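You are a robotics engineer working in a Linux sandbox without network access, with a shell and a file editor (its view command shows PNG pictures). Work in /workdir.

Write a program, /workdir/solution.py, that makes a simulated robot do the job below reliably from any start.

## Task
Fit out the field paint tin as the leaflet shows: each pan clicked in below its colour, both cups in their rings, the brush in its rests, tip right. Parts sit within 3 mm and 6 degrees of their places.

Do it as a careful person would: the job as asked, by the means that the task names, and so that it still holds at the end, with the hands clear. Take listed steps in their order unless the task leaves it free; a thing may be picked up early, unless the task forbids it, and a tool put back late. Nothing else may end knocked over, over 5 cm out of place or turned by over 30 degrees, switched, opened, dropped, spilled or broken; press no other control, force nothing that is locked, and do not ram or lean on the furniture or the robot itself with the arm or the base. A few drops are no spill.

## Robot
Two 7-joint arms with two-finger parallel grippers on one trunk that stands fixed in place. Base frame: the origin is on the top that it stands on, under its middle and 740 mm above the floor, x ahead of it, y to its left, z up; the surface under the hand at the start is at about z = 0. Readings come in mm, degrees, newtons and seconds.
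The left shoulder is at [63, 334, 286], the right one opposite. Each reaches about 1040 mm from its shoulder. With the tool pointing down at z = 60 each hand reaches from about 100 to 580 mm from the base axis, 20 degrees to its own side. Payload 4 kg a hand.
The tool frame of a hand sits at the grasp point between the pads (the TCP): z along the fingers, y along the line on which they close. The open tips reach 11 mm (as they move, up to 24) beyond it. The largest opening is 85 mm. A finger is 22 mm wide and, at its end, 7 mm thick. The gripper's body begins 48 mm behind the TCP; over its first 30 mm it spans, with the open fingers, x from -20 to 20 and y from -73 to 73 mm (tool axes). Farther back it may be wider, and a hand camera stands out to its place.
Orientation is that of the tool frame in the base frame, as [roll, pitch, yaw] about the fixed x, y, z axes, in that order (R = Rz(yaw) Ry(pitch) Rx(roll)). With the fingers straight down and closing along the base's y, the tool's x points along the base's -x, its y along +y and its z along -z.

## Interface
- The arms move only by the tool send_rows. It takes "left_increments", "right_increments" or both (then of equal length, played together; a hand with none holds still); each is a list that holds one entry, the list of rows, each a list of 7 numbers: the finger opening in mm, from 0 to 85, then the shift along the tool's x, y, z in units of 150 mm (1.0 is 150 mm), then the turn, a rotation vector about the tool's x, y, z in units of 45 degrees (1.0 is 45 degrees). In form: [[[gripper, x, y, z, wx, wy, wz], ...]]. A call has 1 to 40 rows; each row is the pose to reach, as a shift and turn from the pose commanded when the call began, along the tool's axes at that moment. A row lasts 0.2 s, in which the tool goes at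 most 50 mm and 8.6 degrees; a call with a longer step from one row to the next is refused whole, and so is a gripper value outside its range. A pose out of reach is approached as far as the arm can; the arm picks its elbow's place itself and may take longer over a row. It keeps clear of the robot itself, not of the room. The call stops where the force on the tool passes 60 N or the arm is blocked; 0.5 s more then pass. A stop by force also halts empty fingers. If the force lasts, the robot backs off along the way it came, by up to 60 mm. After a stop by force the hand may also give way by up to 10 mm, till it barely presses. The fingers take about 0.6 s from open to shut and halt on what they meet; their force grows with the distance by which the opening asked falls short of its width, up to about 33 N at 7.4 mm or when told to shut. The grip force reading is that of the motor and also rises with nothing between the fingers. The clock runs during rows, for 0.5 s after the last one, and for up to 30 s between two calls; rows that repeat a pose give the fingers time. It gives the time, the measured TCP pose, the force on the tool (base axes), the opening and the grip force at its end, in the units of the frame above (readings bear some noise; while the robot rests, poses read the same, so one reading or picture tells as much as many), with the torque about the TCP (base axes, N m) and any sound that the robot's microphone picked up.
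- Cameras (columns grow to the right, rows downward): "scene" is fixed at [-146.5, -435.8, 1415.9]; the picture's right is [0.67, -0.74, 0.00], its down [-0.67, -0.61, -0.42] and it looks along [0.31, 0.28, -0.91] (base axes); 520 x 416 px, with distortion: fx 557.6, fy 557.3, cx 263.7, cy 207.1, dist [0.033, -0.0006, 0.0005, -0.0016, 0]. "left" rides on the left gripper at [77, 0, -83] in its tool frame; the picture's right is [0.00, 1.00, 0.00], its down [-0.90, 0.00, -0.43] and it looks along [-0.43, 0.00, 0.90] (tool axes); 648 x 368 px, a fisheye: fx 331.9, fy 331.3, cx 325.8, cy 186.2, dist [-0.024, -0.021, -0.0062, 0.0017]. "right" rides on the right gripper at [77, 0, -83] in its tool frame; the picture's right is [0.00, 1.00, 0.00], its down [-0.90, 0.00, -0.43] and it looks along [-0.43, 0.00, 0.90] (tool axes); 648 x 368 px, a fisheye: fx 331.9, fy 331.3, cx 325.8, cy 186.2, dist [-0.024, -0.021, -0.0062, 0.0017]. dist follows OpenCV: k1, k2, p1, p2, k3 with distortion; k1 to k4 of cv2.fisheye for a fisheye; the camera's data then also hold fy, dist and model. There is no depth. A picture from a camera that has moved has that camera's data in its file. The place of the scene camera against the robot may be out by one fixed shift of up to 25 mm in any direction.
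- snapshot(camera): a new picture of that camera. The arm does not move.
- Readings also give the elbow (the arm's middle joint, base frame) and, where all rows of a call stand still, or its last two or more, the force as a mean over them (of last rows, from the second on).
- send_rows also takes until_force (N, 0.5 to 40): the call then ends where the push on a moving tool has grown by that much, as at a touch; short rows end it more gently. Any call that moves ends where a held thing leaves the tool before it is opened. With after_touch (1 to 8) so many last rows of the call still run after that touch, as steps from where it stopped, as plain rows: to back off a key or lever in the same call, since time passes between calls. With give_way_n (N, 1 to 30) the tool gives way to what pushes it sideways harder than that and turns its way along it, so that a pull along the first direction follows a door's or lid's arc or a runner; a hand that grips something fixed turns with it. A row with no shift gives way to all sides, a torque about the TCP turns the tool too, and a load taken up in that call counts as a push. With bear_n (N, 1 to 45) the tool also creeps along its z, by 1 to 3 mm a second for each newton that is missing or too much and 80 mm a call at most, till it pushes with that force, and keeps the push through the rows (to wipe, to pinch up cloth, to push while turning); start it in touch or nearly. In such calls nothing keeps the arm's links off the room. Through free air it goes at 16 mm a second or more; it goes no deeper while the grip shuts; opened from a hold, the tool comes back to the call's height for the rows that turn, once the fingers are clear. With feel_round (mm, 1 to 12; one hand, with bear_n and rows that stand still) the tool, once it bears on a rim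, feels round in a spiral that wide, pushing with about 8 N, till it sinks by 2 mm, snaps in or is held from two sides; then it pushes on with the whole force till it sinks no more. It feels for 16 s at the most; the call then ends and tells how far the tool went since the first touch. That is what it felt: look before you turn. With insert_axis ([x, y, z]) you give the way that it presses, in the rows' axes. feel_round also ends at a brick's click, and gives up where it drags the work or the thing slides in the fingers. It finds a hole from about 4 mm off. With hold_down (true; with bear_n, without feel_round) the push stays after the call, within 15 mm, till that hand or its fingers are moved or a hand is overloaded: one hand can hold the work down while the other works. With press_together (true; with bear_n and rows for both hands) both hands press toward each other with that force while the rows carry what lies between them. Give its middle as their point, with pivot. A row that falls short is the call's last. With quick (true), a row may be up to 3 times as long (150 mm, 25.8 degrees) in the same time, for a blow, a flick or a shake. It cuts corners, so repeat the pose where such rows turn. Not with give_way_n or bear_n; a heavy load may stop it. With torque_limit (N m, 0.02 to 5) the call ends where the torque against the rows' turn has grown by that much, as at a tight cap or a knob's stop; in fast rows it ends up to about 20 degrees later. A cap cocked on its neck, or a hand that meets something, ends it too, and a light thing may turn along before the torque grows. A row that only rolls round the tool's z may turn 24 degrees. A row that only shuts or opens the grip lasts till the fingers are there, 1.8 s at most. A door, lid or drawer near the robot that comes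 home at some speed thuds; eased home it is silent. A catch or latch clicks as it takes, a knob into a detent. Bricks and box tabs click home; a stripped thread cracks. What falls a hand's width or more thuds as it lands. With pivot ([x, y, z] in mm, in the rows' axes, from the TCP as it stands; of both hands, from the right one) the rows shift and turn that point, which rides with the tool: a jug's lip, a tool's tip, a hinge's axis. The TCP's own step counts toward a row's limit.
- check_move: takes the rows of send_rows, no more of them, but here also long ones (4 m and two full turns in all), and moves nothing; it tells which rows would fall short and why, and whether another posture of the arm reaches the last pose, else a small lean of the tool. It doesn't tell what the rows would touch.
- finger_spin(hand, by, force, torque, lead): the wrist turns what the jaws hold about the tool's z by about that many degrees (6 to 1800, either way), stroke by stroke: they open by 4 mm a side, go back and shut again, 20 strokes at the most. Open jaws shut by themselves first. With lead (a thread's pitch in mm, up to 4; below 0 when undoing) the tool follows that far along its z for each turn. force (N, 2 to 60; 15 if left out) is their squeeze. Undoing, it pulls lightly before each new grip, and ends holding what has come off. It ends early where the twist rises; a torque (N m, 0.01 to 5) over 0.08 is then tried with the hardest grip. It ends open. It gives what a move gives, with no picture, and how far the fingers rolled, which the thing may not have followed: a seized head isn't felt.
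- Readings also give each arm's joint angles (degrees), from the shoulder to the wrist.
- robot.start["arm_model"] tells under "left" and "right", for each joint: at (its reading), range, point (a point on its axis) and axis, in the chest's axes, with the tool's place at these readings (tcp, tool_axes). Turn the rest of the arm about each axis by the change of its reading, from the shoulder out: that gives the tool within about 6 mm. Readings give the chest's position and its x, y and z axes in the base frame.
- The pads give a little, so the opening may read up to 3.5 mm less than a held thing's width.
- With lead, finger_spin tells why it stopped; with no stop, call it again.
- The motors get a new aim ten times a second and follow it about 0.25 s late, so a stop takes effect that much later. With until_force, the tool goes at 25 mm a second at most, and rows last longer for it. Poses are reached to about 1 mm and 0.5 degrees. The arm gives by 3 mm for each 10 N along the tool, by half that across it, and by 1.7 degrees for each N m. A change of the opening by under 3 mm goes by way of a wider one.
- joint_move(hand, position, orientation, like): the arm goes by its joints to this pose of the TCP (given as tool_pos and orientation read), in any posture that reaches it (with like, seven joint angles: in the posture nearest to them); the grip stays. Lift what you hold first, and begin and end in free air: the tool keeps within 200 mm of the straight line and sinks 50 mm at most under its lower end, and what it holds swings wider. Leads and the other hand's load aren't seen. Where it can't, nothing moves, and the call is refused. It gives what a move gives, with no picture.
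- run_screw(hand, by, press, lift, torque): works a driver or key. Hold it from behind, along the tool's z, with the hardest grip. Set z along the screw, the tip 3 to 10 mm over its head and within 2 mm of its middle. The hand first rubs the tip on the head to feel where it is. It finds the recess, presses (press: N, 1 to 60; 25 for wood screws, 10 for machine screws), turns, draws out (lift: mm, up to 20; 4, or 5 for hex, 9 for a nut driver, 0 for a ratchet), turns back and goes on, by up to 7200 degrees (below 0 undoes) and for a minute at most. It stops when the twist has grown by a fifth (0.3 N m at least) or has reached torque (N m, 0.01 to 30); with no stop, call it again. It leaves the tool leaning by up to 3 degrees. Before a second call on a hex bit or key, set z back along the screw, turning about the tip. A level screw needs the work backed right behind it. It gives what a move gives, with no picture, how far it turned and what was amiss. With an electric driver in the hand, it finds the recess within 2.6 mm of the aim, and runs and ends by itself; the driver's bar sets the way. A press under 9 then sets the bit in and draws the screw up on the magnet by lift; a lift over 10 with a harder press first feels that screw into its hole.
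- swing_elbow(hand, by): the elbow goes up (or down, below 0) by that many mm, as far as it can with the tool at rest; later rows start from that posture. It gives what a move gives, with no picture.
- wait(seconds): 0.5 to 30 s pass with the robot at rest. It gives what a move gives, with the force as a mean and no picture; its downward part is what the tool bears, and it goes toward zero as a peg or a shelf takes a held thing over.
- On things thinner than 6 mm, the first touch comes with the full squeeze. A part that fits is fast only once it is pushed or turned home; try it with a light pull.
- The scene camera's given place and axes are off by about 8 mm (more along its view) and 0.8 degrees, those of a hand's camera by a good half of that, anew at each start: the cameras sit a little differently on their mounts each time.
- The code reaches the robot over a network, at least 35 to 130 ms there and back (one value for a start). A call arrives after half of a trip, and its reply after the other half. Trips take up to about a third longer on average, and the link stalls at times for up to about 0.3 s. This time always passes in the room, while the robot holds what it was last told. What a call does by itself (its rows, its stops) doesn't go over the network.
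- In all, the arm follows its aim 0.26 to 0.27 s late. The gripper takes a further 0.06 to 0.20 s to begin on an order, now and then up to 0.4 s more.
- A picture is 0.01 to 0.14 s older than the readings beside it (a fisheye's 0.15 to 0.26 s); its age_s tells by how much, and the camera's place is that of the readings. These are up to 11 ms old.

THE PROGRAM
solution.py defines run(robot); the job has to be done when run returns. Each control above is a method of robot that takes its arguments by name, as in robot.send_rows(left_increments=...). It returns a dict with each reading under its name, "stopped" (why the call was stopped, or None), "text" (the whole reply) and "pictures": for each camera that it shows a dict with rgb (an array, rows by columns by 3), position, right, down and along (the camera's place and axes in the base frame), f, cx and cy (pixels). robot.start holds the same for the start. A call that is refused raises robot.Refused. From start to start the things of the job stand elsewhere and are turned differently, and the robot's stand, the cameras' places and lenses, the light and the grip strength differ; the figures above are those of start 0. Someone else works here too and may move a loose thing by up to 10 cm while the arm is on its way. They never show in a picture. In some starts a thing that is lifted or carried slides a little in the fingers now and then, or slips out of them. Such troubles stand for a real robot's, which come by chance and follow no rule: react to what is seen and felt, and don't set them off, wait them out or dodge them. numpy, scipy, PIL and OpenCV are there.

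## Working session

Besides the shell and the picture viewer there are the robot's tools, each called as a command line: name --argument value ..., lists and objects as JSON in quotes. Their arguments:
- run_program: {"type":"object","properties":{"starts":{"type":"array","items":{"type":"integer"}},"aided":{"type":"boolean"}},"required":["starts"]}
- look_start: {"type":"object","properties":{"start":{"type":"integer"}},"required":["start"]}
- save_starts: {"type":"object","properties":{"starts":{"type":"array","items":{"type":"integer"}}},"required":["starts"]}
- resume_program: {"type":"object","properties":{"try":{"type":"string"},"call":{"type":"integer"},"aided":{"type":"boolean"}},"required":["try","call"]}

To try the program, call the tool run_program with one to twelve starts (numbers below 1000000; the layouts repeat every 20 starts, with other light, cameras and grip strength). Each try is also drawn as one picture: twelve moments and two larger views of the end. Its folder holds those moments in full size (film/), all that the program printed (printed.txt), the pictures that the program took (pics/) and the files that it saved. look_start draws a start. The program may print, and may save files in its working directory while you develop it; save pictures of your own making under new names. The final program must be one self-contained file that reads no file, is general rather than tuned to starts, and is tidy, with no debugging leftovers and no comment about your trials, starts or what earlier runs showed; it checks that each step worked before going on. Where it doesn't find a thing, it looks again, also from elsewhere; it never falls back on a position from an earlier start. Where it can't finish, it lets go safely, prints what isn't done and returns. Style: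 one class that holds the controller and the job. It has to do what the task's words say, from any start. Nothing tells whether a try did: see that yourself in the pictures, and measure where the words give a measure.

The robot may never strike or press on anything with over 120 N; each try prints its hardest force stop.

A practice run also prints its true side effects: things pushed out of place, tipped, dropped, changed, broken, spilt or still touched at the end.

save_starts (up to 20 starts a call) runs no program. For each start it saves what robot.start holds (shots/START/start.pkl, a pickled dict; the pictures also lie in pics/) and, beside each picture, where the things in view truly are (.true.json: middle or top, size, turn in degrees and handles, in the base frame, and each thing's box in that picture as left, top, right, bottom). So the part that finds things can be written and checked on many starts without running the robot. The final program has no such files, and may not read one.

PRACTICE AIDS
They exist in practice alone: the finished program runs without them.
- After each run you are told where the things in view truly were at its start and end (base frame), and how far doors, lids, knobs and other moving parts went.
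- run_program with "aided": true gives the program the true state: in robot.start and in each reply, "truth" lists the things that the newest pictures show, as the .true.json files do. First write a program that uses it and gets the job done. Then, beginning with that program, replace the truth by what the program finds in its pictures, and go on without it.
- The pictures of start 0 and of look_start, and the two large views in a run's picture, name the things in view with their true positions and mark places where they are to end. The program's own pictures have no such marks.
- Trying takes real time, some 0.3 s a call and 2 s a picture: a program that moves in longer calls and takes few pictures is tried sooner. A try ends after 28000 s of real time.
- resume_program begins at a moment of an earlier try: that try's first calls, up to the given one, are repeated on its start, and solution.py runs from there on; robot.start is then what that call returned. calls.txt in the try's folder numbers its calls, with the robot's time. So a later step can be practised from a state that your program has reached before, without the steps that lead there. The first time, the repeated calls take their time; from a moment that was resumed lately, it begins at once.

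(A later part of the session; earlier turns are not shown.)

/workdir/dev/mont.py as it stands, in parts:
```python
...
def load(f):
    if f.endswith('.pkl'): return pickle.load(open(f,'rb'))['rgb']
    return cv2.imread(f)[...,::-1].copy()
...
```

```bash
cd /workdir; cat dev/ba.py; cat dev/mont.py; cat dev/geo.py; python3 -c "
import json
d=json.load(open('shots/7/pics/000_scene.true.json'))
for t in (d if isinstance(d,list) else d.get('things',d)): print(t)
"; ls shots/7/pics; grep -v '^right\|^left' runs/006_start3/printed.txt | head -30; tail -5 runs/006_start3/calls.txt
```

```text
import sys; sys.path.insert(0,'/workdir/dev')
from cam import *
import glob
from scipy.optimize import least_squares
from scipy.ndimage import map_coordinates, gaussian_filter
np.set_printoptions(precision=3,suppress=True,linewidth=160)
def chroma(rgb):
    a=rgb.astype(np.float32); return a.max(-1)-a.min(-1), a
def model(g):
    # g: x0,y0,z,yaw,pitch,w,l
    x0,y0,z,yaw,pitch,w,l=g
    P=[];N=[]
    for i in range(9):
        yc=(4-i)*pitch
        for t in np.linspace(-.42,.42,10):
            for s in (-1,1): P.append([t*l,yc+s*w/2,0]);N.append([0,s,0])
        for t in np.linspace(-.35,.35,5):
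            for s in (-1,1): P.append([s*l/2,yc+t*w,0]);N.append([s,0,0])
    R=Rot.from_euler('z',yaw,degrees=True).as_matrix()
    return np.array(P)@R.T+[x0,y0,z], np.array(N)@R.T
def measure(c,g,span):
    P,N=model(g); ts=np.linspace(-span,span,41)
    Q=P[:,None]+N[:,None]*ts[None,:,None]; uv=c.proj(Q)
    a=c.rgb.astype(np.float32); m=a.min(-1)
    v=map_coordinates(m,[uv[...,1],uv[...,0]],order=1,cval=np.nan)
    mx=map_coordinates(a.max(-1),[uv[...,1],uv[...,0]],order=1,cval=np.nan)
    lo=v[:,:5].mean(1);hi=v[:,-5:].mean(1)
    ok=np.isfinite(v).all(1)&(hi-lo>50)&(mx.min(1)>90)
    w=(v-lo[:,None])/(hi-lo+1e-6)[:,None]
    t=span-(np.clip(w,0,1).mean(1))*2*span*41/40+span/40
    ok&=np.abs(w[:,-8:]-1).max(1)<.25
    e=c.proj(P+N*np.nan_to_num(t)[:,None])
    return ok,e
def res(c,g,ok,e):
    P,N=model(g); P=P[ok];N=N[ok]
    T=np.cross(N,[0,0,1]); u=c.proj(P); t=c.proj(P+T*.5)-u; t/=np.linalg.norm(t,axis=1)[:,None]
    d=e[ok]-u; return d[:,0]*t[:,1]-d[:,1]*t[:,0]
if __name__=='__main__':
  for h in ('right','left'):
    D=[ld(f) for f in sorted(glob.glob(f'/workdir/runs/004_start5/v_{h}[01]*.pkl'))]
    # coarse start by template
    best=None
    c=Cam(D[0]); im=c.top(350,470,-230,70,23,2).astype(float); ch=(im.max(-1)-im.min(-1))>70
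    n,lab,st,cen=cv2.connectedComponentsWithStats(ch.astype(np.uint8))
    print(h,[(np.round(470-cc[1]/2,1),np.round(70-cc[0]/2,1),s[2]/2,s[3]/2) for cc,s in zip(cen[1:],st[1:]) if s[4]>1500])
import sys,pickle,numpy as np,cv2
def mont(ims,out,cols=2,scale=1.5,labels=None):
    ims=[cv2.resize(i,None,fx=scale,fy=scale,interpolation=cv2.INTER_CUBIC) for i in ims]
    H=max(i.shape[0] for i in ims);W=max(i.shape[1] for i in ims)
    rows=(len(ims)+cols-1)//cols
    o=np.zeros((rows*H,cols*W,3),np.uint8)
    for k,i in enumerate(ims):
        i=i.copy()
        if labels: cv2.putText(i,str(labels[k]),(5,18),0,0.55,(255,0,0),2)
        o[k//cols*H:k//cols*H+i.shape[0],k%cols*W:k%cols*W+i.shape[1]]=i
    cv2.imwrite(out,o[...,::-1])
def load(f):
    if f.endswith('.pkl'): return pickle.load(open(f,'rb'))['rgb']
    return cv2.imread(f)[...,::-1].copy()
if __name__=='__main__':
    out,cols,scale,flip=sys.argv[1],int(sys.argv[2]),float(sys.argv[3]),int(sys.argv[4])
    ims=[load(f) for f in sys.argv[5:]]
    if flip: ims=[i[::-1,::-1].copy() for i in ims]
    mont(ims,out,cols,scale,[f.split('/')[-1] for f in sys.argv[5:]])
from ba import *
cal=pickle.load(open('/workdir/dev/cal5.pkl','rb'))
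C={h:[Cam(ld(f),cal[h,6][7:]) for f in sorted(glob.glob(f'/workdir/runs/004_start5/v_{h}[01]*.pkl'))] for h in ('right','left')}
def grid(im,x0,x1,y0,y1,k,ox=305,oy=-80,step=10):
    im=im.copy()
    for x in np.arange(np.ceil((x0-ox)/step)*step,x1-ox,step):
        r=int(round((x1-x-ox)*k-.5)); cv2.line(im,(0,r),(14,r),(255,0,0),1); cv2.putText(im,'%d'%x,(16,r+4),0,.4,(255,0,0),1)
    for y in np.arange(np.ceil((y0-oy)/step)*step,y1-oy,step):
        c=int(round((y1-y-oy)*k-.5)); cv2.line(im,(c,0),(c,14),(255,0,0),1); cv2.putText(im,'%d'%y,(c-10,26),0,.4,(255,0,0),1)
    return im
if __name__=='__main__':
    box=(240,370,-150,-10); k=7
    ims=[grid(C['right'][i].top(*box,26,k),*box,k) for i in (15,1,6,8)]
    cv2.imwrite('/workdir/view/a.png',np.vstack([np.hstack(ims[:2]),np.hstack(ims[2:])])[...,::-1])
{'name': 'water cup', 'centre': [382.0, 51.0, 35.0], 'size': [40.0, 40.0, 34.0], 'yaw': 99.0, 'tilt': 0, 'foot_top_z': [18.0, 52.0], 'box': [277, 154, 291, 173]}
{'name': 'water cup', 'centre': [410.0, -400.0, 35.0], 'size': [40.0, 40.0, 34.0], 'yaw': -90.0, 'tilt': 0, 'foot_top_z': [18.0, 52.0], 'box': [414, 240, 433, 262]}
{'name': 'pocket brush', 'centre': [299.0, -355.0, 30.0], 'size': [12.0, 12.0, 153.0], 'yaw': -90.0, 'tilt': 90, 'foot_top_z': [24.0, 36.0], 'box': [360, 250, 399, 290]}
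{'name': 'yellow paint pan', 'centre': [219.0, 233.0, 25.0], 'size': [22.0, 36.0, 14.0], 'yaw': -146.0, 'tilt': 0, 'foot_top_z': [18.0, 32.0], 'box': [191, 158, 206, 168]}
{'name': 'orange paint pan', 'centre': [101.0, -426.0, 11.0], 'size': [22.0, 36.0, 14.0], 'yaw': -17.0, 'tilt': 90, 'foot_top_z': [0.0, 22.0], 'box': [347, 336, 356, 354]}
{'name': 'red paint pan', 'centre': [104.0, 184.0, 11.0], 'size': [22.0, 36.0, 14.0], 'yaw': 40.0, 'tilt': 90, 'foot_top_z': [0.0, 22.0], 'box': [173, 191, 185, 205]}
{'name': 'pink paint pan', 'centre': [340.0, 180.0, 25.0], 'size': [22.0, 36.0, 14.0], 'yaw': -98.0, 'tilt': 0, 'foot_top_z': [18.0, 32.0], 'box': [234, 145, 249, 157]}
{'name': 'purple paint pan', 'centre': [330.0, -430.0, 25.0], 'size': [22.0, 36.0, 14.0], 'yaw': -86.0, 'tilt': 0, 'foot_top_z': [18.0, 32.0], 'box': [405, 272, 422, 289]}
{'name': 'blue paint pan', 'centre': [330.0, 110.0, 25.0], 'size': [22.0, 36.0, 14.0], 'yaw': -90.0, 'tilt': 0, 'foot_top_z': [18.0, 32.0], 'box': [249, 158, 264, 171]}
{'name': 'teal paint pan', 'centre': [118.0, 72.0, 11.0], 'size': [22.0, 36.0, 14.0], 'yaw': 11.0, 'tilt': 90, 'foot_top_z': [0.0, 22.0], 'box': [203, 211, 217, 223]}
{'name': 'green paint pan', 'centre': [260.0, -430.0, 25.0], 'size': [22.0, 36.0, 14.0], 'yaw': -82.0, 'tilt': 0, 'foot_top_z': [18.0, 32.0], 'box': [388, 290, 404, 307]}
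{'name': 'brown paint pan', 'centre': [260.0, 110.0, 25.0], 'size': [22.0, 36.0, 14.0], 'yaw': -93.0, 'tilt': 0, 'foot_top_z': [18.0, 32.0], 'box': [231, 171, 246, 185]}
{'name': 'field paint tin lid', 'centre': [373.0, -130.0, 28.0], 'handles': [[433.0, -130.0, 31.0]], 'moves': 'turns', 'axis': [0.0, -1.0, 0.0], 'pivot': [314.0, -130.0, 33.0], 'now': -0.0, 'shut_open': [180.0, 0.0], 'box': [282, 169, 381, 241]}
{'name': 'drawing board', 'centre': [295.0, -130.0, 15.0], 'size': [760.0, 330.0, 29.0], 'yaw': -90.0, 'tilt': 0, 'foot_top_z': [0.0, 29.0], 'box': [171, 122, 471, 363]}
{'name': 'field paint tin', 'centre': [255.0, -130.0, 26.0], 'size': [365.0, 116.0, 16.0], 'yaw': -90.0, 'tilt': 0, 'foot_top_z': [18.0, 34.0], 'box': [249, 187, 358, 275]}
{'name': 'paint tin leaflet', 'centre': [580.0, 170.0, 133.0], 'size': [420.0, 193.0, 265.0], 'yaw': -90.0, 'tilt': 0, 'foot_top_z': [0.0, 265.0], 'box': [232, 8, 378, 152]}
000_left.json
000_left.png
000_left.true.json
000_right.json
000_right.png
000_right.true.json
000_scene.json
000_scene.png
000_scene.true.json
[{'name': 'yellow paint pan', 'centre': [321.0, -25.0, 29.0], 'size': [22.0, 36.0, 14.0], 'yaw': -90.0, 'tilt': 0, 'foot_top_z': [22.0, 36.0]}, {'name': 'field paint tin', 'centre': [305.0, -129.0, 26.0], 'size': [365.0, 116.0, 16.0], 'yaw': -90.0, 'tilt': 0, 'foot_top_z': [18.0, 34.0]}]
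[{'name': 'pink paint pan', 'centre': [322.0, -104.0, 29.0], 'size': [22.0, 36.0, 14.0], 'yaw': -90.0, 'tilt': 0, 'foot_top_z': [22.0, 36.0]}, {'name': 'field paint tin', 'centre': [306.0, -130.0, 26.0], 'size': [365.0, 116.0, 16.0], 'yaw': -90.0, 'tilt': 0, 'foot_top_z': [18.0, 34.0]}]
[{'name': 'purple paint pan', 'centre': [321.0, -130.0, 29.0], 'size': [22.0, 36.0, 14.0], 'yaw': -90.0, 'tilt': 0, 'foot_top_z': [22.0, 36.0]}, {'name': 'field paint tin', 'centre': [305.0, -130.0, 26.0], 'size': [365.0, 116.0, 16.0], 'yaw': -90.0, 'tilt': 0, 'foot_top_z': [18.0, 34.0]}]
[{'name': 'blue paint pan', 'centre': [322.0, -157.0, 29.0], 'size': [22.0, 36.0, 14.0], 'yaw': -90.0, 'tilt': 0, 'foot_top_z': [22.0, 36.0]}, {'name': 'field paint tin', 'centre': [306.0, -131.0, 26.0], 'size': [365.0, 116.0, 16.0], 'yaw': -90.0, 'tilt': 0, 'foot_top_z': [18.0, 34.0]}]
[{'name': 'teal paint pan', 'centre': [321.0, -182.0, 29.0], 'size': [22.0, 36.0, 14.0], 'yaw': 90.0, 'tilt': 0, 'foot_top_z': [22.0, 36.0]}, {'name': 'field paint tin', 'centre': [305.0, -130.0, 26.0], 'size': [365.0, 116.0, 16.0], 'yaw': -90.0, 'tilt': 0, 'foot_top_z': [18.0, 34.0]}]
[{'name': 'green paint pan', 'centre': [321.0, -208.0, 30.0], 'size': [22.0, 36.0, 14.0], 'yaw': -91.0, 'tilt': 0, 'foot_top_z': [23.0, 37.0]}, {'name': 'field paint tin', 'centre': [305.0, -130.0, 26.0], 'size': [365.0, 116.0, 16.0], 'yaw': -90.0, 'tilt': 0, 'foot_top_z': [18.0, 34.0]}]
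[{'name': 'brown paint pan', 'centre': [322.0, -235.0, 29.0], 'size': [22.0, 36.0, 14.0], 'yaw': -90.0, 'tilt': 0, 'foot_top_z': [22.0, 36.0]}, {'name': 'field paint tin', 'centre': [306.0, -131.0, 26.0], 'size': [365.0, 116.0, 16.0], 'yaw': -90.0, 'tilt': 0, 'foot_top_z': [18.0, 34.0]}]
179 247.2 s send_rows
180 248.6 s send_rows
181 249.8 s send_rows
182 249.9 s snapshot
183 253.2 s joint_move
```

View /workdir/runs/006_start3/film.png

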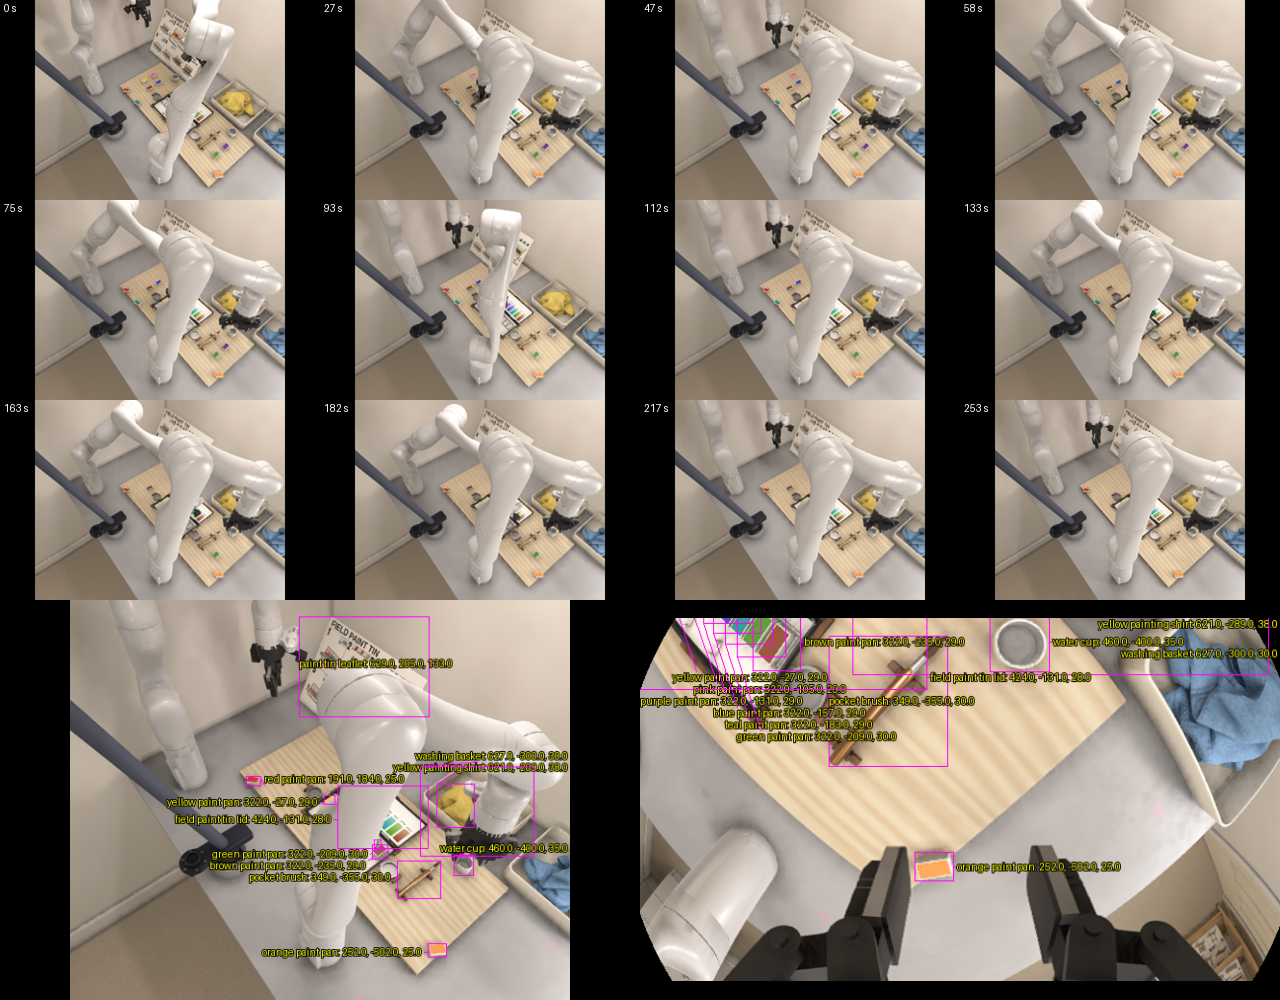

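```bash
cd /workdir; python3 dev/mont.py view/a.png 3 1.0 0 runs/006_start3/v_{yellow,purple,green}_{pre,over,after}.pkl; grep 'pink\|green\|blue' runs/006_start3/printed.txt | cut -c1-200 | head -70
```

```text
left pink grip t 53.5 [389.3, 179.9, 49.8] F [0.5, -0.2, 0.7] T [0.03, -0.04, -0.02] op 36.1 None []
left pink over t 58.7 [320.1, -103.0, 60.2] F [-0.2, 0.5, -0.7] T [0.01, 0.01, -0.05] op 36.1 None []
left pink 7.5 t 60.0 [320.7, -103.6, 58.1] F [-0.9, 0.2, -0.1] T [-0.03, 0.02, 0.0] op 36.1 None []
left pink 6.2 t 61.2 [320.7, -103.8, 56.9] F [-0.2, 0.6, -0.8] T [-0.03, 0.01, 0.02] op 36.1 None []
left pink 4.9 t 62.4 [320.6, -103.6, 55.7] F [-0.6, -0.8, 0.3] T [0.02, 0.01, 0.02] op 36.1 None []
left pink 3.6 t 63.6 [321.2, -103.7, 54.8] F [-0.4, 1.0, 2.0] T [0.04, 0.01, -0.04] op 36.1 None []
left pink 2.3 t 64.8 [320.7, -103.4, 53.8] F [-0.3, 1.3, 1.6] T [0.06, -0.14, 0.04] op 36.1 None ['heard: snap']
left pink 1.0 t 66.0 [321.2, -103.9, 53.8] F [-1.7, 1.8, 4.6] T [0.08, -0.14, 0.06] op 36.1 None []
left pink -0.3 t 67.2 [321.3, -104.1, 53.8] F [-2.2, 1.8, 6.1] T [0.1, -0.14, 0.03] op 36.1 None []
left pink -1.6 t 68.5 [321.3, -104.1, 53.8] F [-2.2, 3.0, 9.1] T [0.17, -0.16, 0.01] op 36.1 None []
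left pink -2.9 t 69.7 [321.4, -104.1, 53.8] F [-3.8, 1.6, 11.5] T [0.17, -0.14, 0.04] op 36.1 None []
left pink -4.2 t 70.9 [321.4, -104.2, 53.8] F [-2.5, 5.3, 13.6] T [0.2, -0.12, 0.03] op 36.1 None []
left pink -5.5 t 72.1 [321.4, -104.2, 53.8] F [-2.1, 3.7, 14.2] T [0.19, -0.08, 0.02] op 36.1 None []
left pink -6.8 t 73.3 [321.4, -104.2, 53.8] F [-3.8, 7.1, 18.4] T [0.2, -0.1, 0.04] op 36.1 None []
[{'name': 'pink paint pan', 'centre': [322.0, -104.0, 29.0], 'size': [22.0, 36.0, 14.0], 'yaw': -90.0, 'tilt': 0, 'foot_top_z': [22.0, 36.0]}, {'name': 'field paint tin', 'centre': [306.0, -130.0, 26.
left blue grip t 118.3 [379.5, 110.9, 49.0] F [0.5, -0.1, 0.2] T [0.0, 0.02, 0.01] op 36.1 None []
left blue over t 122.8 [322.1, -155.3, 60.0] F [-0.2, -0.4, -0.3] T [0.01, -0.02, 0.01] op 36.1 None []
left blue 7.5 t 124.1 [322.2, -155.5, 58.1] F [0.3, 0.4, -0.6] T [0.02, 0.02, 0.02] op 36.1 None []
left blue 6.2 t 125.3 [322.1, -155.4, 57.2] F [-1.1, 0.3, 0.3] T [0.0, 0.0, 0.06] op 36.1 None []
left blue 4.9 t 126.6 [321.8, -155.5, 56.5] F [-1.0, 0.1, 0.7] T [-0.01, 0.03, 0.04] op 36.1 None []
left blue 3.6 t 127.8 [321.5, -155.2, 55.1] F [-1.6, 0.4, -0.4] T [-0.02, 0.03, 0.02] op 36.1 None []
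left blue 2.3 t 129.0 [322.0, -155.7, 54.0] F [-1.9, 1.3, 1.1] T [0.04, 0.04, -0.01] op 36.1 None []
left blue 1.0 t 130.2 [322.0, -155.6, 53.8] F [-1.4, 1.2, 2.3] T [0.04, 0.0, 0.01] op 36.1 None []
left blue -0.3 t 131.4 [321.6, -155.3, 53.0] F [-2.0, 2.1, 5.8] T [0.05, -0.01, -0.04] op 36.1 None ['heard: snap']
left blue -1.6 t 132.6 [321.6, -155.4, 53.0] F [-3.6, 3.6, 7.5] T [0.05, -0.03, -0.02] op 36.1 None []
left blue -2.9 t 133.8 [321.6, -155.4, 53.0] F [-2.8, 3.6, 9.2] T [0.02, 0.01, -0.06] op 36.1 None []
left blue -4.2 t 135.1 [321.6, -155.4, 53.0] F [-3.3, 6.1, 12.5] T [0.08, -0.01, -0.03] op 36.1 None []
left blue -5.5 t 136.3 [321.6, -155.4, 53.0] F [-4.4, 6.0, 13.5] T [0.02, 0.0, -0.05] op 36.1 None []
left blue -6.8 t 137.5 [321.6, -155.5, 53.0] F [-4.9, 7.0, 15.9] T [0.1, -0.02, 0.0] op 36.1 None []
left blue -8.1 t 138.7 [321.6, -155.5, 53.0] F [-4.6, 8.9, 19.4] T [0.14, 0.04, -0.07] op 36.1 None []
[{'name': 'blue paint pan', 'centre': [322.0, -157.0, 29.0], 'size': [22.0, 36.0, 14.0], 'yaw': -90.0, 'tilt': 0, 'foot_top_z': [22.0, 36.0]}, {'name': 'field paint tin', 'centre': [306.0, -131.0, 26.
right green grip t 195.4 [309.7, -429.2, 48.1] F [0.1, -0.1, 0.5] T [0.0, -0.03, 0.01] op 36.2 None []
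right green over t 201.2 [321.2, -205.5, 59.7] F [0.2, 0.0, -1.3] T [0.01, 0.0, 0.05] op 36.2 None []
right green 7.5 t 202.6 [321.2, -205.6, 58.7] F [-0.2, 0.8, 0.6] T [-0.01, -0.01, -0.02] op 36.2 None []
right green 6.2 t 203.8 [321.4, -205.7, 56.9] F [1.1, 0.5, 2.8] T [0.03, -0.02, -0.02] op 36.2 None []
right green 4.9 t 205.0 [321.3, -205.9, 56.9] F [0.2, 0.1, 3.4] T [0.04, 0.02, -0.01] op 36.2 None []
right green 3.6 t 206.2 [321.3, -205.9, 56.8] F [0.4, -0.7, 8.8] T [0.08, -0.04, -0.02] op 36.2 None []
right green 2.3 t 207.4 [321.5, -205.8, 56.7] F [0.1, -0.4, 11.0] T [0.07, 0.02, 0.01] op 36.2 None []
right green 1.0 t 208.6 [321.5, -205.9, 56.7] F [0.6, 0.2, 13.5] T [0.12, 0.04, -0.03] op 36.2 None []
right green -0.3 t 209.8 [321.6, -205.9, 56.6] F [-0.4, -0.7, 16.2] T [0.08, 0.1, 0.03] op 36.2 None []
right green -1.6 t 211.0 [321.6, -205.6, 56.5] F [0.5, -1.2, 20.6] T [0.15, 0.05, 0.0] op 36.2 None []
[{'name': 'green paint pan', 'centre': [321.0, -208.0, 30.0], 'size': [22.0, 36.0, 14.0], 'yaw': -91.0, 'tilt': 0, 'foot_top_z': [23.0, 37.0]}, {'name': 'field paint tin', 'centre': [305.0, -130.0, 26
```

View /workdir/view/a.png

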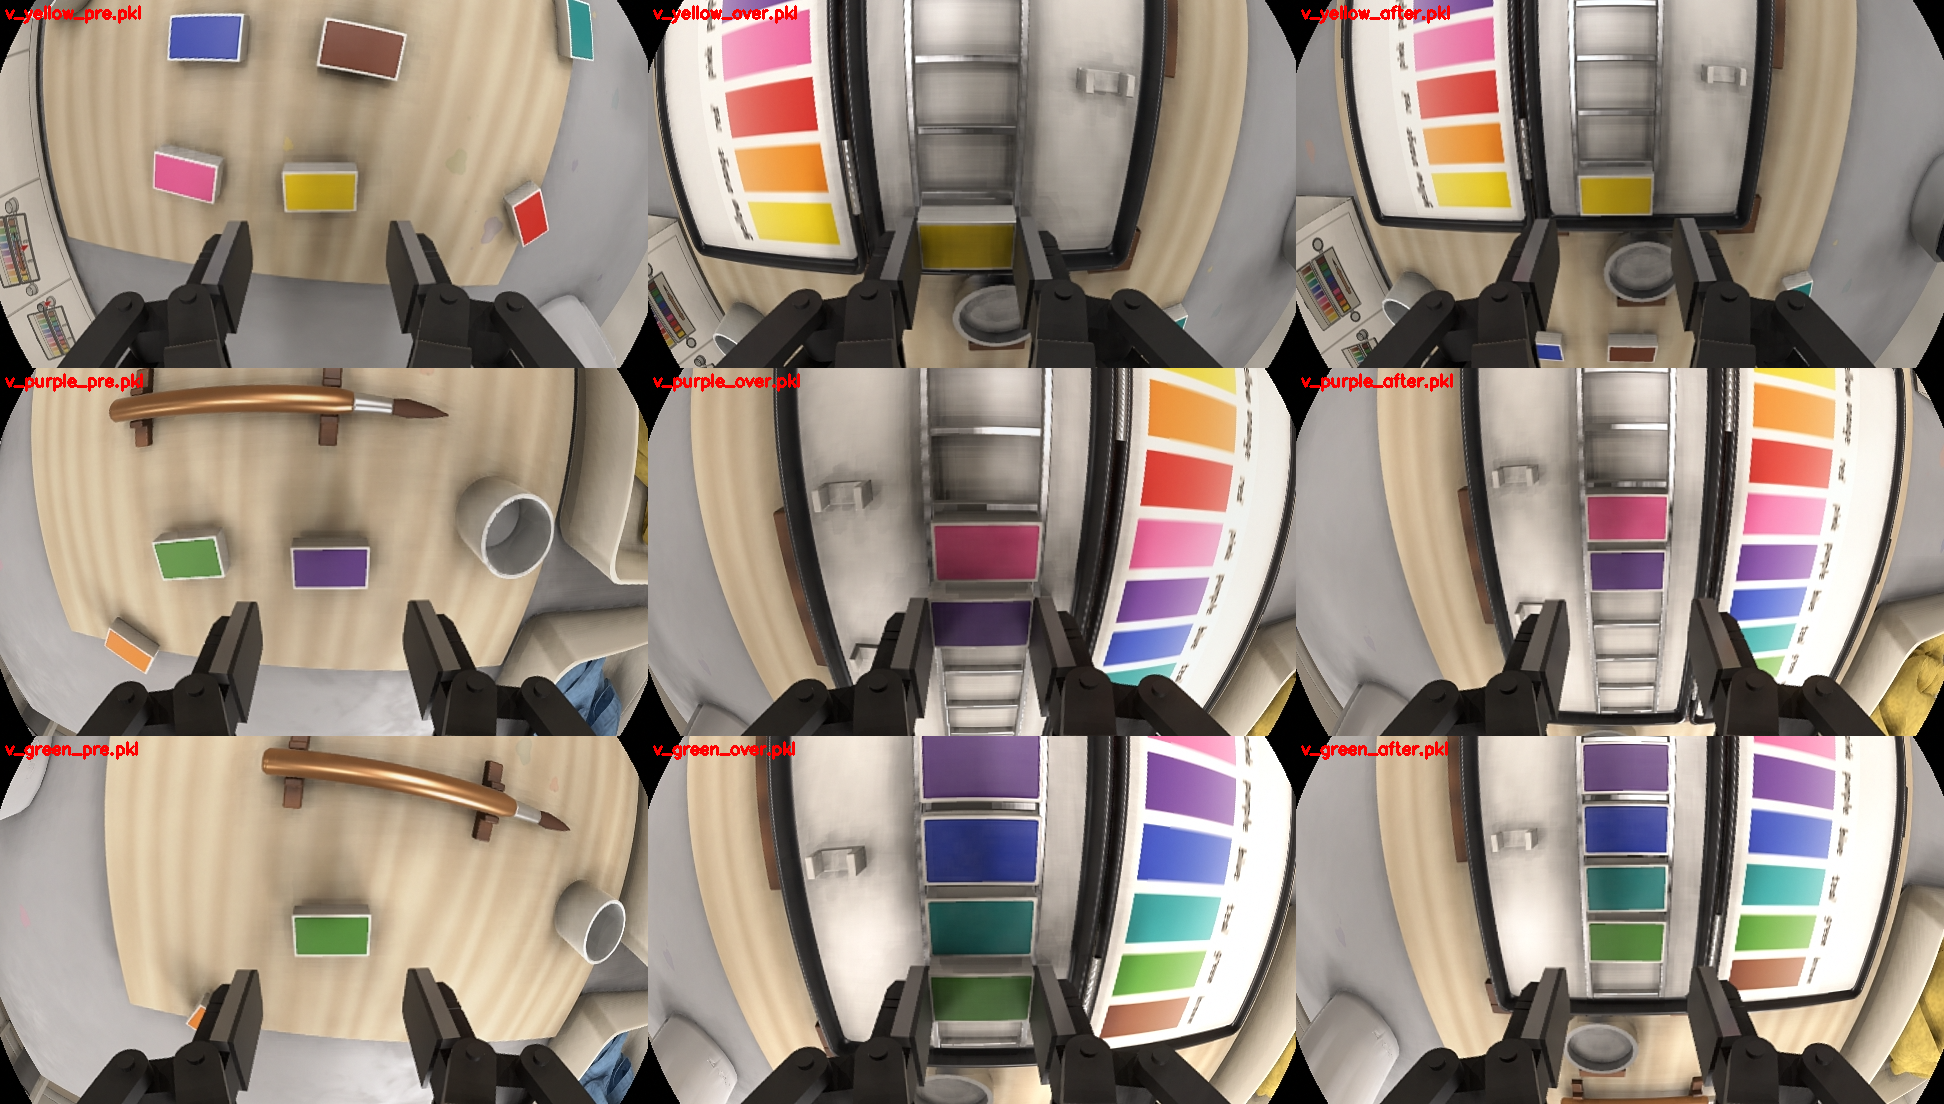

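```bash
cd /workdir; python3 - <<'E'
import json,glob,pickle,numpy as np
L={}
for s in range(20):
    T={}
    for f in glob.glob(f'shots/{s}/pics/*.true.json'):
        d=json.load(open(f))
        for t in (d if isinstance(d,list) else d.get('things',d)):
            k=t['name']
            if k=='water cup': k+=' %d %d'%tuple(t['centre'][:2])
            T[k]=t
    L[s]=T
    tin=np.array(T['field paint tin']['centre'])
    print(s,tin[:2],' '.join('%s(%d,%d,%d|%d,%d)'%(k[:3],*(np.array(t['centre'])-[*tin[:2],0]),t['yaw'],t['tilt']) for k,t in sorted(T.items()) if 'pan' in k or 'cup' in k or 'brush' in k))
pickle.dump(L,open('dev/layouts.pkl','wb'))
for s in (0,1,7):
    d=pickle.load(open(f'shots/{s}/start.pkl','rb')); print(d['left_tool_pos'],d['right_tool_pos'],d['left_orientation'])
E
ls runs/003_start3 runs/005_start5
```

```text
0 [ 305. -130.] blu(95,206,25|82,0) bro(5,240,25|-93,0) gre(-46,-374,25|168,0) ora(-163,-269,7|93,0) pin(85,310,25|-98,0) poc(44,-225,30|-90,90) pur(75,-300,25|-86,0) red(-29,402,7|-154,0) tea(-118,239,25|-128,0) wat(155,-270,35|-90,0) wat(171,201,35|104,0) yel(15,310,25|-83,0)
1 [ 305. -180.] blu(84,200,25|176,0) bro(5,240,25|-93,0) gre(5,-300,25|-82,0) ora(-33,-352,25|-14,0) pin(85,310,25|-98,0) poc(44,-225,30|-90,90) pur(75,-300,25|-86,0) red(-56,406,7|-135,0) tea(-159,283,7|57,0) wat(138,174,35|-64,0) wat(155,-270,35|-90,0) yel(15,310,25|-83,0)
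2 [255. -80.] blu(101,203,25|-140,0) bro(5,240,25|-93,0) gre(5,-300,25|-82,0) ora(-72,-259,25|66,0) pin(85,310,25|-98,0) poc(44,-225,30|-90,90) pur(75,-300,25|-86,0) red(-107,339,25|35,0) tea(-156,216,7|180,180) wat(155,-270,35|-90,0) wat(161,177,35|-111,0) yel(-55,285,25|88,0)
3 [ 305. -130.] blu(75,240,25|-90,0) bro(5,240,25|-93,0) gre(5,-300,25|-82,0) ora(-53,-372,25|-123,0) pin(85,310,25|-98,0) poc(44,-225,30|-90,90) pur(75,-300,25|-86,0) red(-114,314,25|39,0) tea(-115,195,25|-167,0) wat(155,-270,35|-90,0) wat(172,198,35|69,0) yel(15,310,25|-83,0)
4 [ 305. -130.] blu(98,182,25|-157,0) bro(5,240,25|-93,0) gre(5,-300,25|-82,0) ora(-115,-374,25|-171,0) pin(85,310,25|-98,0) poc(44,-225,30|-90,90) pur(75,-300,25|-86,0) red(-91,369,25|-52,0) tea(-133,234,18|-90,58) wat(155,-270,35|-90,0) wat(155,270,35|-90,0) yel(-37,317,25|-102,0)
5 [305. -80.] blu(97,204,25|-32,0) bro(5,240,25|-93,0) gre(5,-300,25|-82,0) ora(-67,-322,25|-116,0) pin(85,310,25|-98,0) poc(44,-225,30|-90,90) pur(75,-300,25|-86,0) red(-124,314,25|104,0) tea(-98,138,25|15,0) wat(155,-270,35|-90,0) wat(155,270,35|-90,0) yel(15,310,25|-83,0)
6 [ 305. -180.] blu(75,240,25|-90,0) bro(-63,223,25|-97,0) gre(-37,-388,19|-13,50) ora(-109,-265,25|-77,0) pin(85,310,25|-98,0) poc(44,-225,30|-90,90) pur(75,-300,25|-86,0) red(-112,303,25|-18,0) tea(-101,162,25|32,0) wat(155,-270,35|-90,0) wat(155,270,35|-90,0) yel(-46,329,25|62,0)
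7 [ 255. -130.] blu(75,240,25|-90,0) bro(5,240,25|-93,0) gre(5,-300,25|-82,0) ora(-154,-296,11|-17,90) pin(85,310,25|-98,0) poc(44,-225,30|-90,90) pur(75,-300,25|-86,0) red(-151,314,11|40,90) tea(-137,202,11|11,90) wat(127,181,35|99,0) wat(155,-270,35|-90,0) yel(-36,363,25|-146,0)
8 [305. -30.] blu(75,240,25|-90,0) bro(5,240,25|-93,0) gre(-54,-278,25|-102,0) ora(-118,-263,25|-55,0) pin(85,310,25|-98,0) poc(44,-225,30|-90,90) pur(75,-300,25|-86,0) red(-127,402,11|-179,90) tea(-117,264,25|-108,0) wat(121,180,35|-23,0) wat(155,-270,35|-90,0) yel(15,310,25|-83,0)
9 [ 255. -180.] blu(75,240,25|-90,0) bro(-42,258,25|-41,0) gre(5,-300,25|-82,0) ora(-74,-267,25|33,0) pin(85,310,25|-98,0) poc(44,-225,30|-90,90) pur(75,-300,25|-86,0) red(-73,365,25|88,0) tea(-151,262,7|6,0) wat(155,-270,35|-90,0) wat(156,181,35|-171,0) yel(15,310,25|-83,0)
10 [ 305. -130.] blu(113,199,25|-77,0) bro(5,240,25|-93,0) gre(-49,-352,25|79,0) ora(-95,-261,25|-132,0) pin(85,310,25|-98,0) poc(44,-225,30|-90,90) pur(75,-300,25|-86,0) red(-43,335,25|-23,0) tea(-108,161,25|-105,0) wat(155,-270,35|-90,0) wat(155,270,35|-90,0) yel(15,310,25|-83,0)
11 [ 255. -180.] blu(75,240,25|-90,0) bro(5,240,25|-93,0) gre(-35,-344,25|174,0) ora(-146,-321,11|157,90) pin(85,310,25|-98,0) poc(44,-225,30|-90,90) pur(75,-300,25|-86,0) red(-86,351,25|170,0) tea(-158,190,7|-59,0) wat(155,-270,35|-90,0) wat(155,270,35|-90,0) yel(-41,309,25|-20,0)
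12 [ 305. -130.] blu(119,155,25|89,0) bro(25,220,25|102,0) gre(5,-300,25|-82,0) ora(-46,-377,25|54,0) pin(85,310,25|-98,0) poc(44,-225,30|-90,90) pur(75,-300,25|-86,0) red(-34,344,25|171,0) tea(-82,245,25|18,0) wat(155,-270,35|-90,0) wat(155,270,35|-90,0) yel(15,310,25|-83,0)
13 [ 305. -130.] blu(93,193,25|-72,0) bro(39,211,25|-105,0) gre(-79,-361,25|-131,0) ora(-151,-338,7|6,180) pin(85,310,25|-98,0) poc(44,-225,30|-90,90) pur(75,-300,25|-86,0) red(-86,291,25|-159,0) tea(-147,201,7|22,0) wat(155,-270,35|-90,0) wat(156,199,35|-117,0) yel(15,310,25|-83,0)
14 [ 255. -180.] blu(75,240,25|-90,0) bro(5,240,25|-93,0) gre(-47,-292,25|86,0) ora(-106,-355,25|134,0) pin(85,310,25|-98,0) poc(44,-225,30|-90,90) pur(75,-300,25|-86,0) red(-135,254,17|-91,49) tea(-142,152,11|159,90) wat(155,-270,35|-90,0) wat(193,203,35|-92,0) yel(15,310,25|-83,0)
15 [305. -80.] blu(75,240,25|-90,0) bro(5,240,25|-93,0) gre(-43,-375,25|-82,0) ora(-84,-329,25|-69,0) pin(85,310,25|-98,0) poc(44,-225,30|-90,90) pur(75,-300,25|-86,0) red(-92,300,25|-118,0) tea(-161,202,7|-4,0) wat(155,-270,35|-90,0) wat(155,270,35|-90,0) yel(15,310,25|-83,0)
16 [ 255. -130.] blu(75,240,25|-90,0) bro(-39,279,25|27,0) gre(-46,-353,25|70,0) ora(-105,-339,25|-83,0) pin(85,310,25|-98,0) poc(44,-225,30|-90,90) pur(75,-300,25|-86,0) red(-154,299,7|5,0) tea(-106,183,25|-28,0) wat(155,-270,35|-90,0) wat(155,270,35|-90,0) yel(-74,373,25|-126,0)
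17 [305. -80.] blu(75,240,25|-90,0) bro(5,240,25|-93,0) gre(-32,-289,25|-114,0) ora(-79,-371,25|-42,0) pin(85,310,25|-98,0) poc(44,-225,30|-90,90) pur(75,-300,25|-86,0) red(-42,374,25|37,0) tea(-112,240,25|-19,0) wat(140,180,35|-152,0) wat(155,-270,35|-90,0) yel(15,310,25|-83,0)
18 [ 255. -180.] blu(104,197,25|-106,0) bro(-34,283,25|-19,0) gre(5,-300,25|-82,0) ora(-65,-325,25|-26,0) pin(85,310,25|-98,0) poc(44,-225,30|-90,90) pur(75,-300,25|-86,0) red(-51,337,25|-2,0) tea(-146,208,7|-17,0) wat(155,-270,35|-90,0) wat(155,270,35|-90,0) yel(15,310,25|-83,0)
19 [255. -80.] blu(75,240,25|-90,0) bro(5,240,25|-93,0) gre(5,-300,25|-82,0) ora(-78,-418,7|78,180) pin(85,310,25|-98,0) poc(44,-225,30|-90,90) pur(75,-300,25|-86,0) red(-39,347,25|131,0) tea(-158,206,7|-45,0) wat(108,188,35|50,0) wat(155,-270,35|-90,0) yel(15,310,25|-83,0)
[318.3, 200.1, 385.1] [446.1, -112.1, 302.8] [180.0, 0.0, 180.0]
[320.2, 197.7, 383.3] [426.4, -172.2, 306.7] [-180.0, 0.0, -179.9]
[306.8, 217.6, 400.3] [374.4, -36.9, 323.7] [180.0, 0.0, -180.0]
runs/003_start3:
calls.txt
film
film.png
pics
printed.txt
solution.py
v_19.pkl
v_leaf0.pkl
v_leaf1.pkl
v_leaf2.pkl
v_leaf3.pkl
v_leaflow0.pkl
v_leaflow1.pkl
v_leaflow2.pkl
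v_tin0.pkl
v_tin1.pkl
v_tin2.pkl
v_tin3.pkl
v_tin4.pkl
v_tin5.pkl
v_tin6.pkl
v_tin7.pkl
v_tin_90.pkl
v_tin_90b.pkl
v_tin_v.pkl

runs/005_start5:
calls.txt
film
film.png
pics
printed.txt
solution.py
v_after.pkl
v_at.pkl
v_held.pkl
v_in.pkl
v_leaf0.pkl
v_leaf1.pkl
v_leaf2.pkl
v_mount0.pkl
v_mount1.pkl
v_mount2.pkl
v_over.pkl
v_pre.pkl
```

```bash
cd /workdir; python3 dev/mont.py view/a.png 2 1.5 1 runs/005_start5/v_leaf{0,1,2}.pkl runs/003_start3/v_leaflow{0,1,2}.pkl
```

```text
(no output)
```

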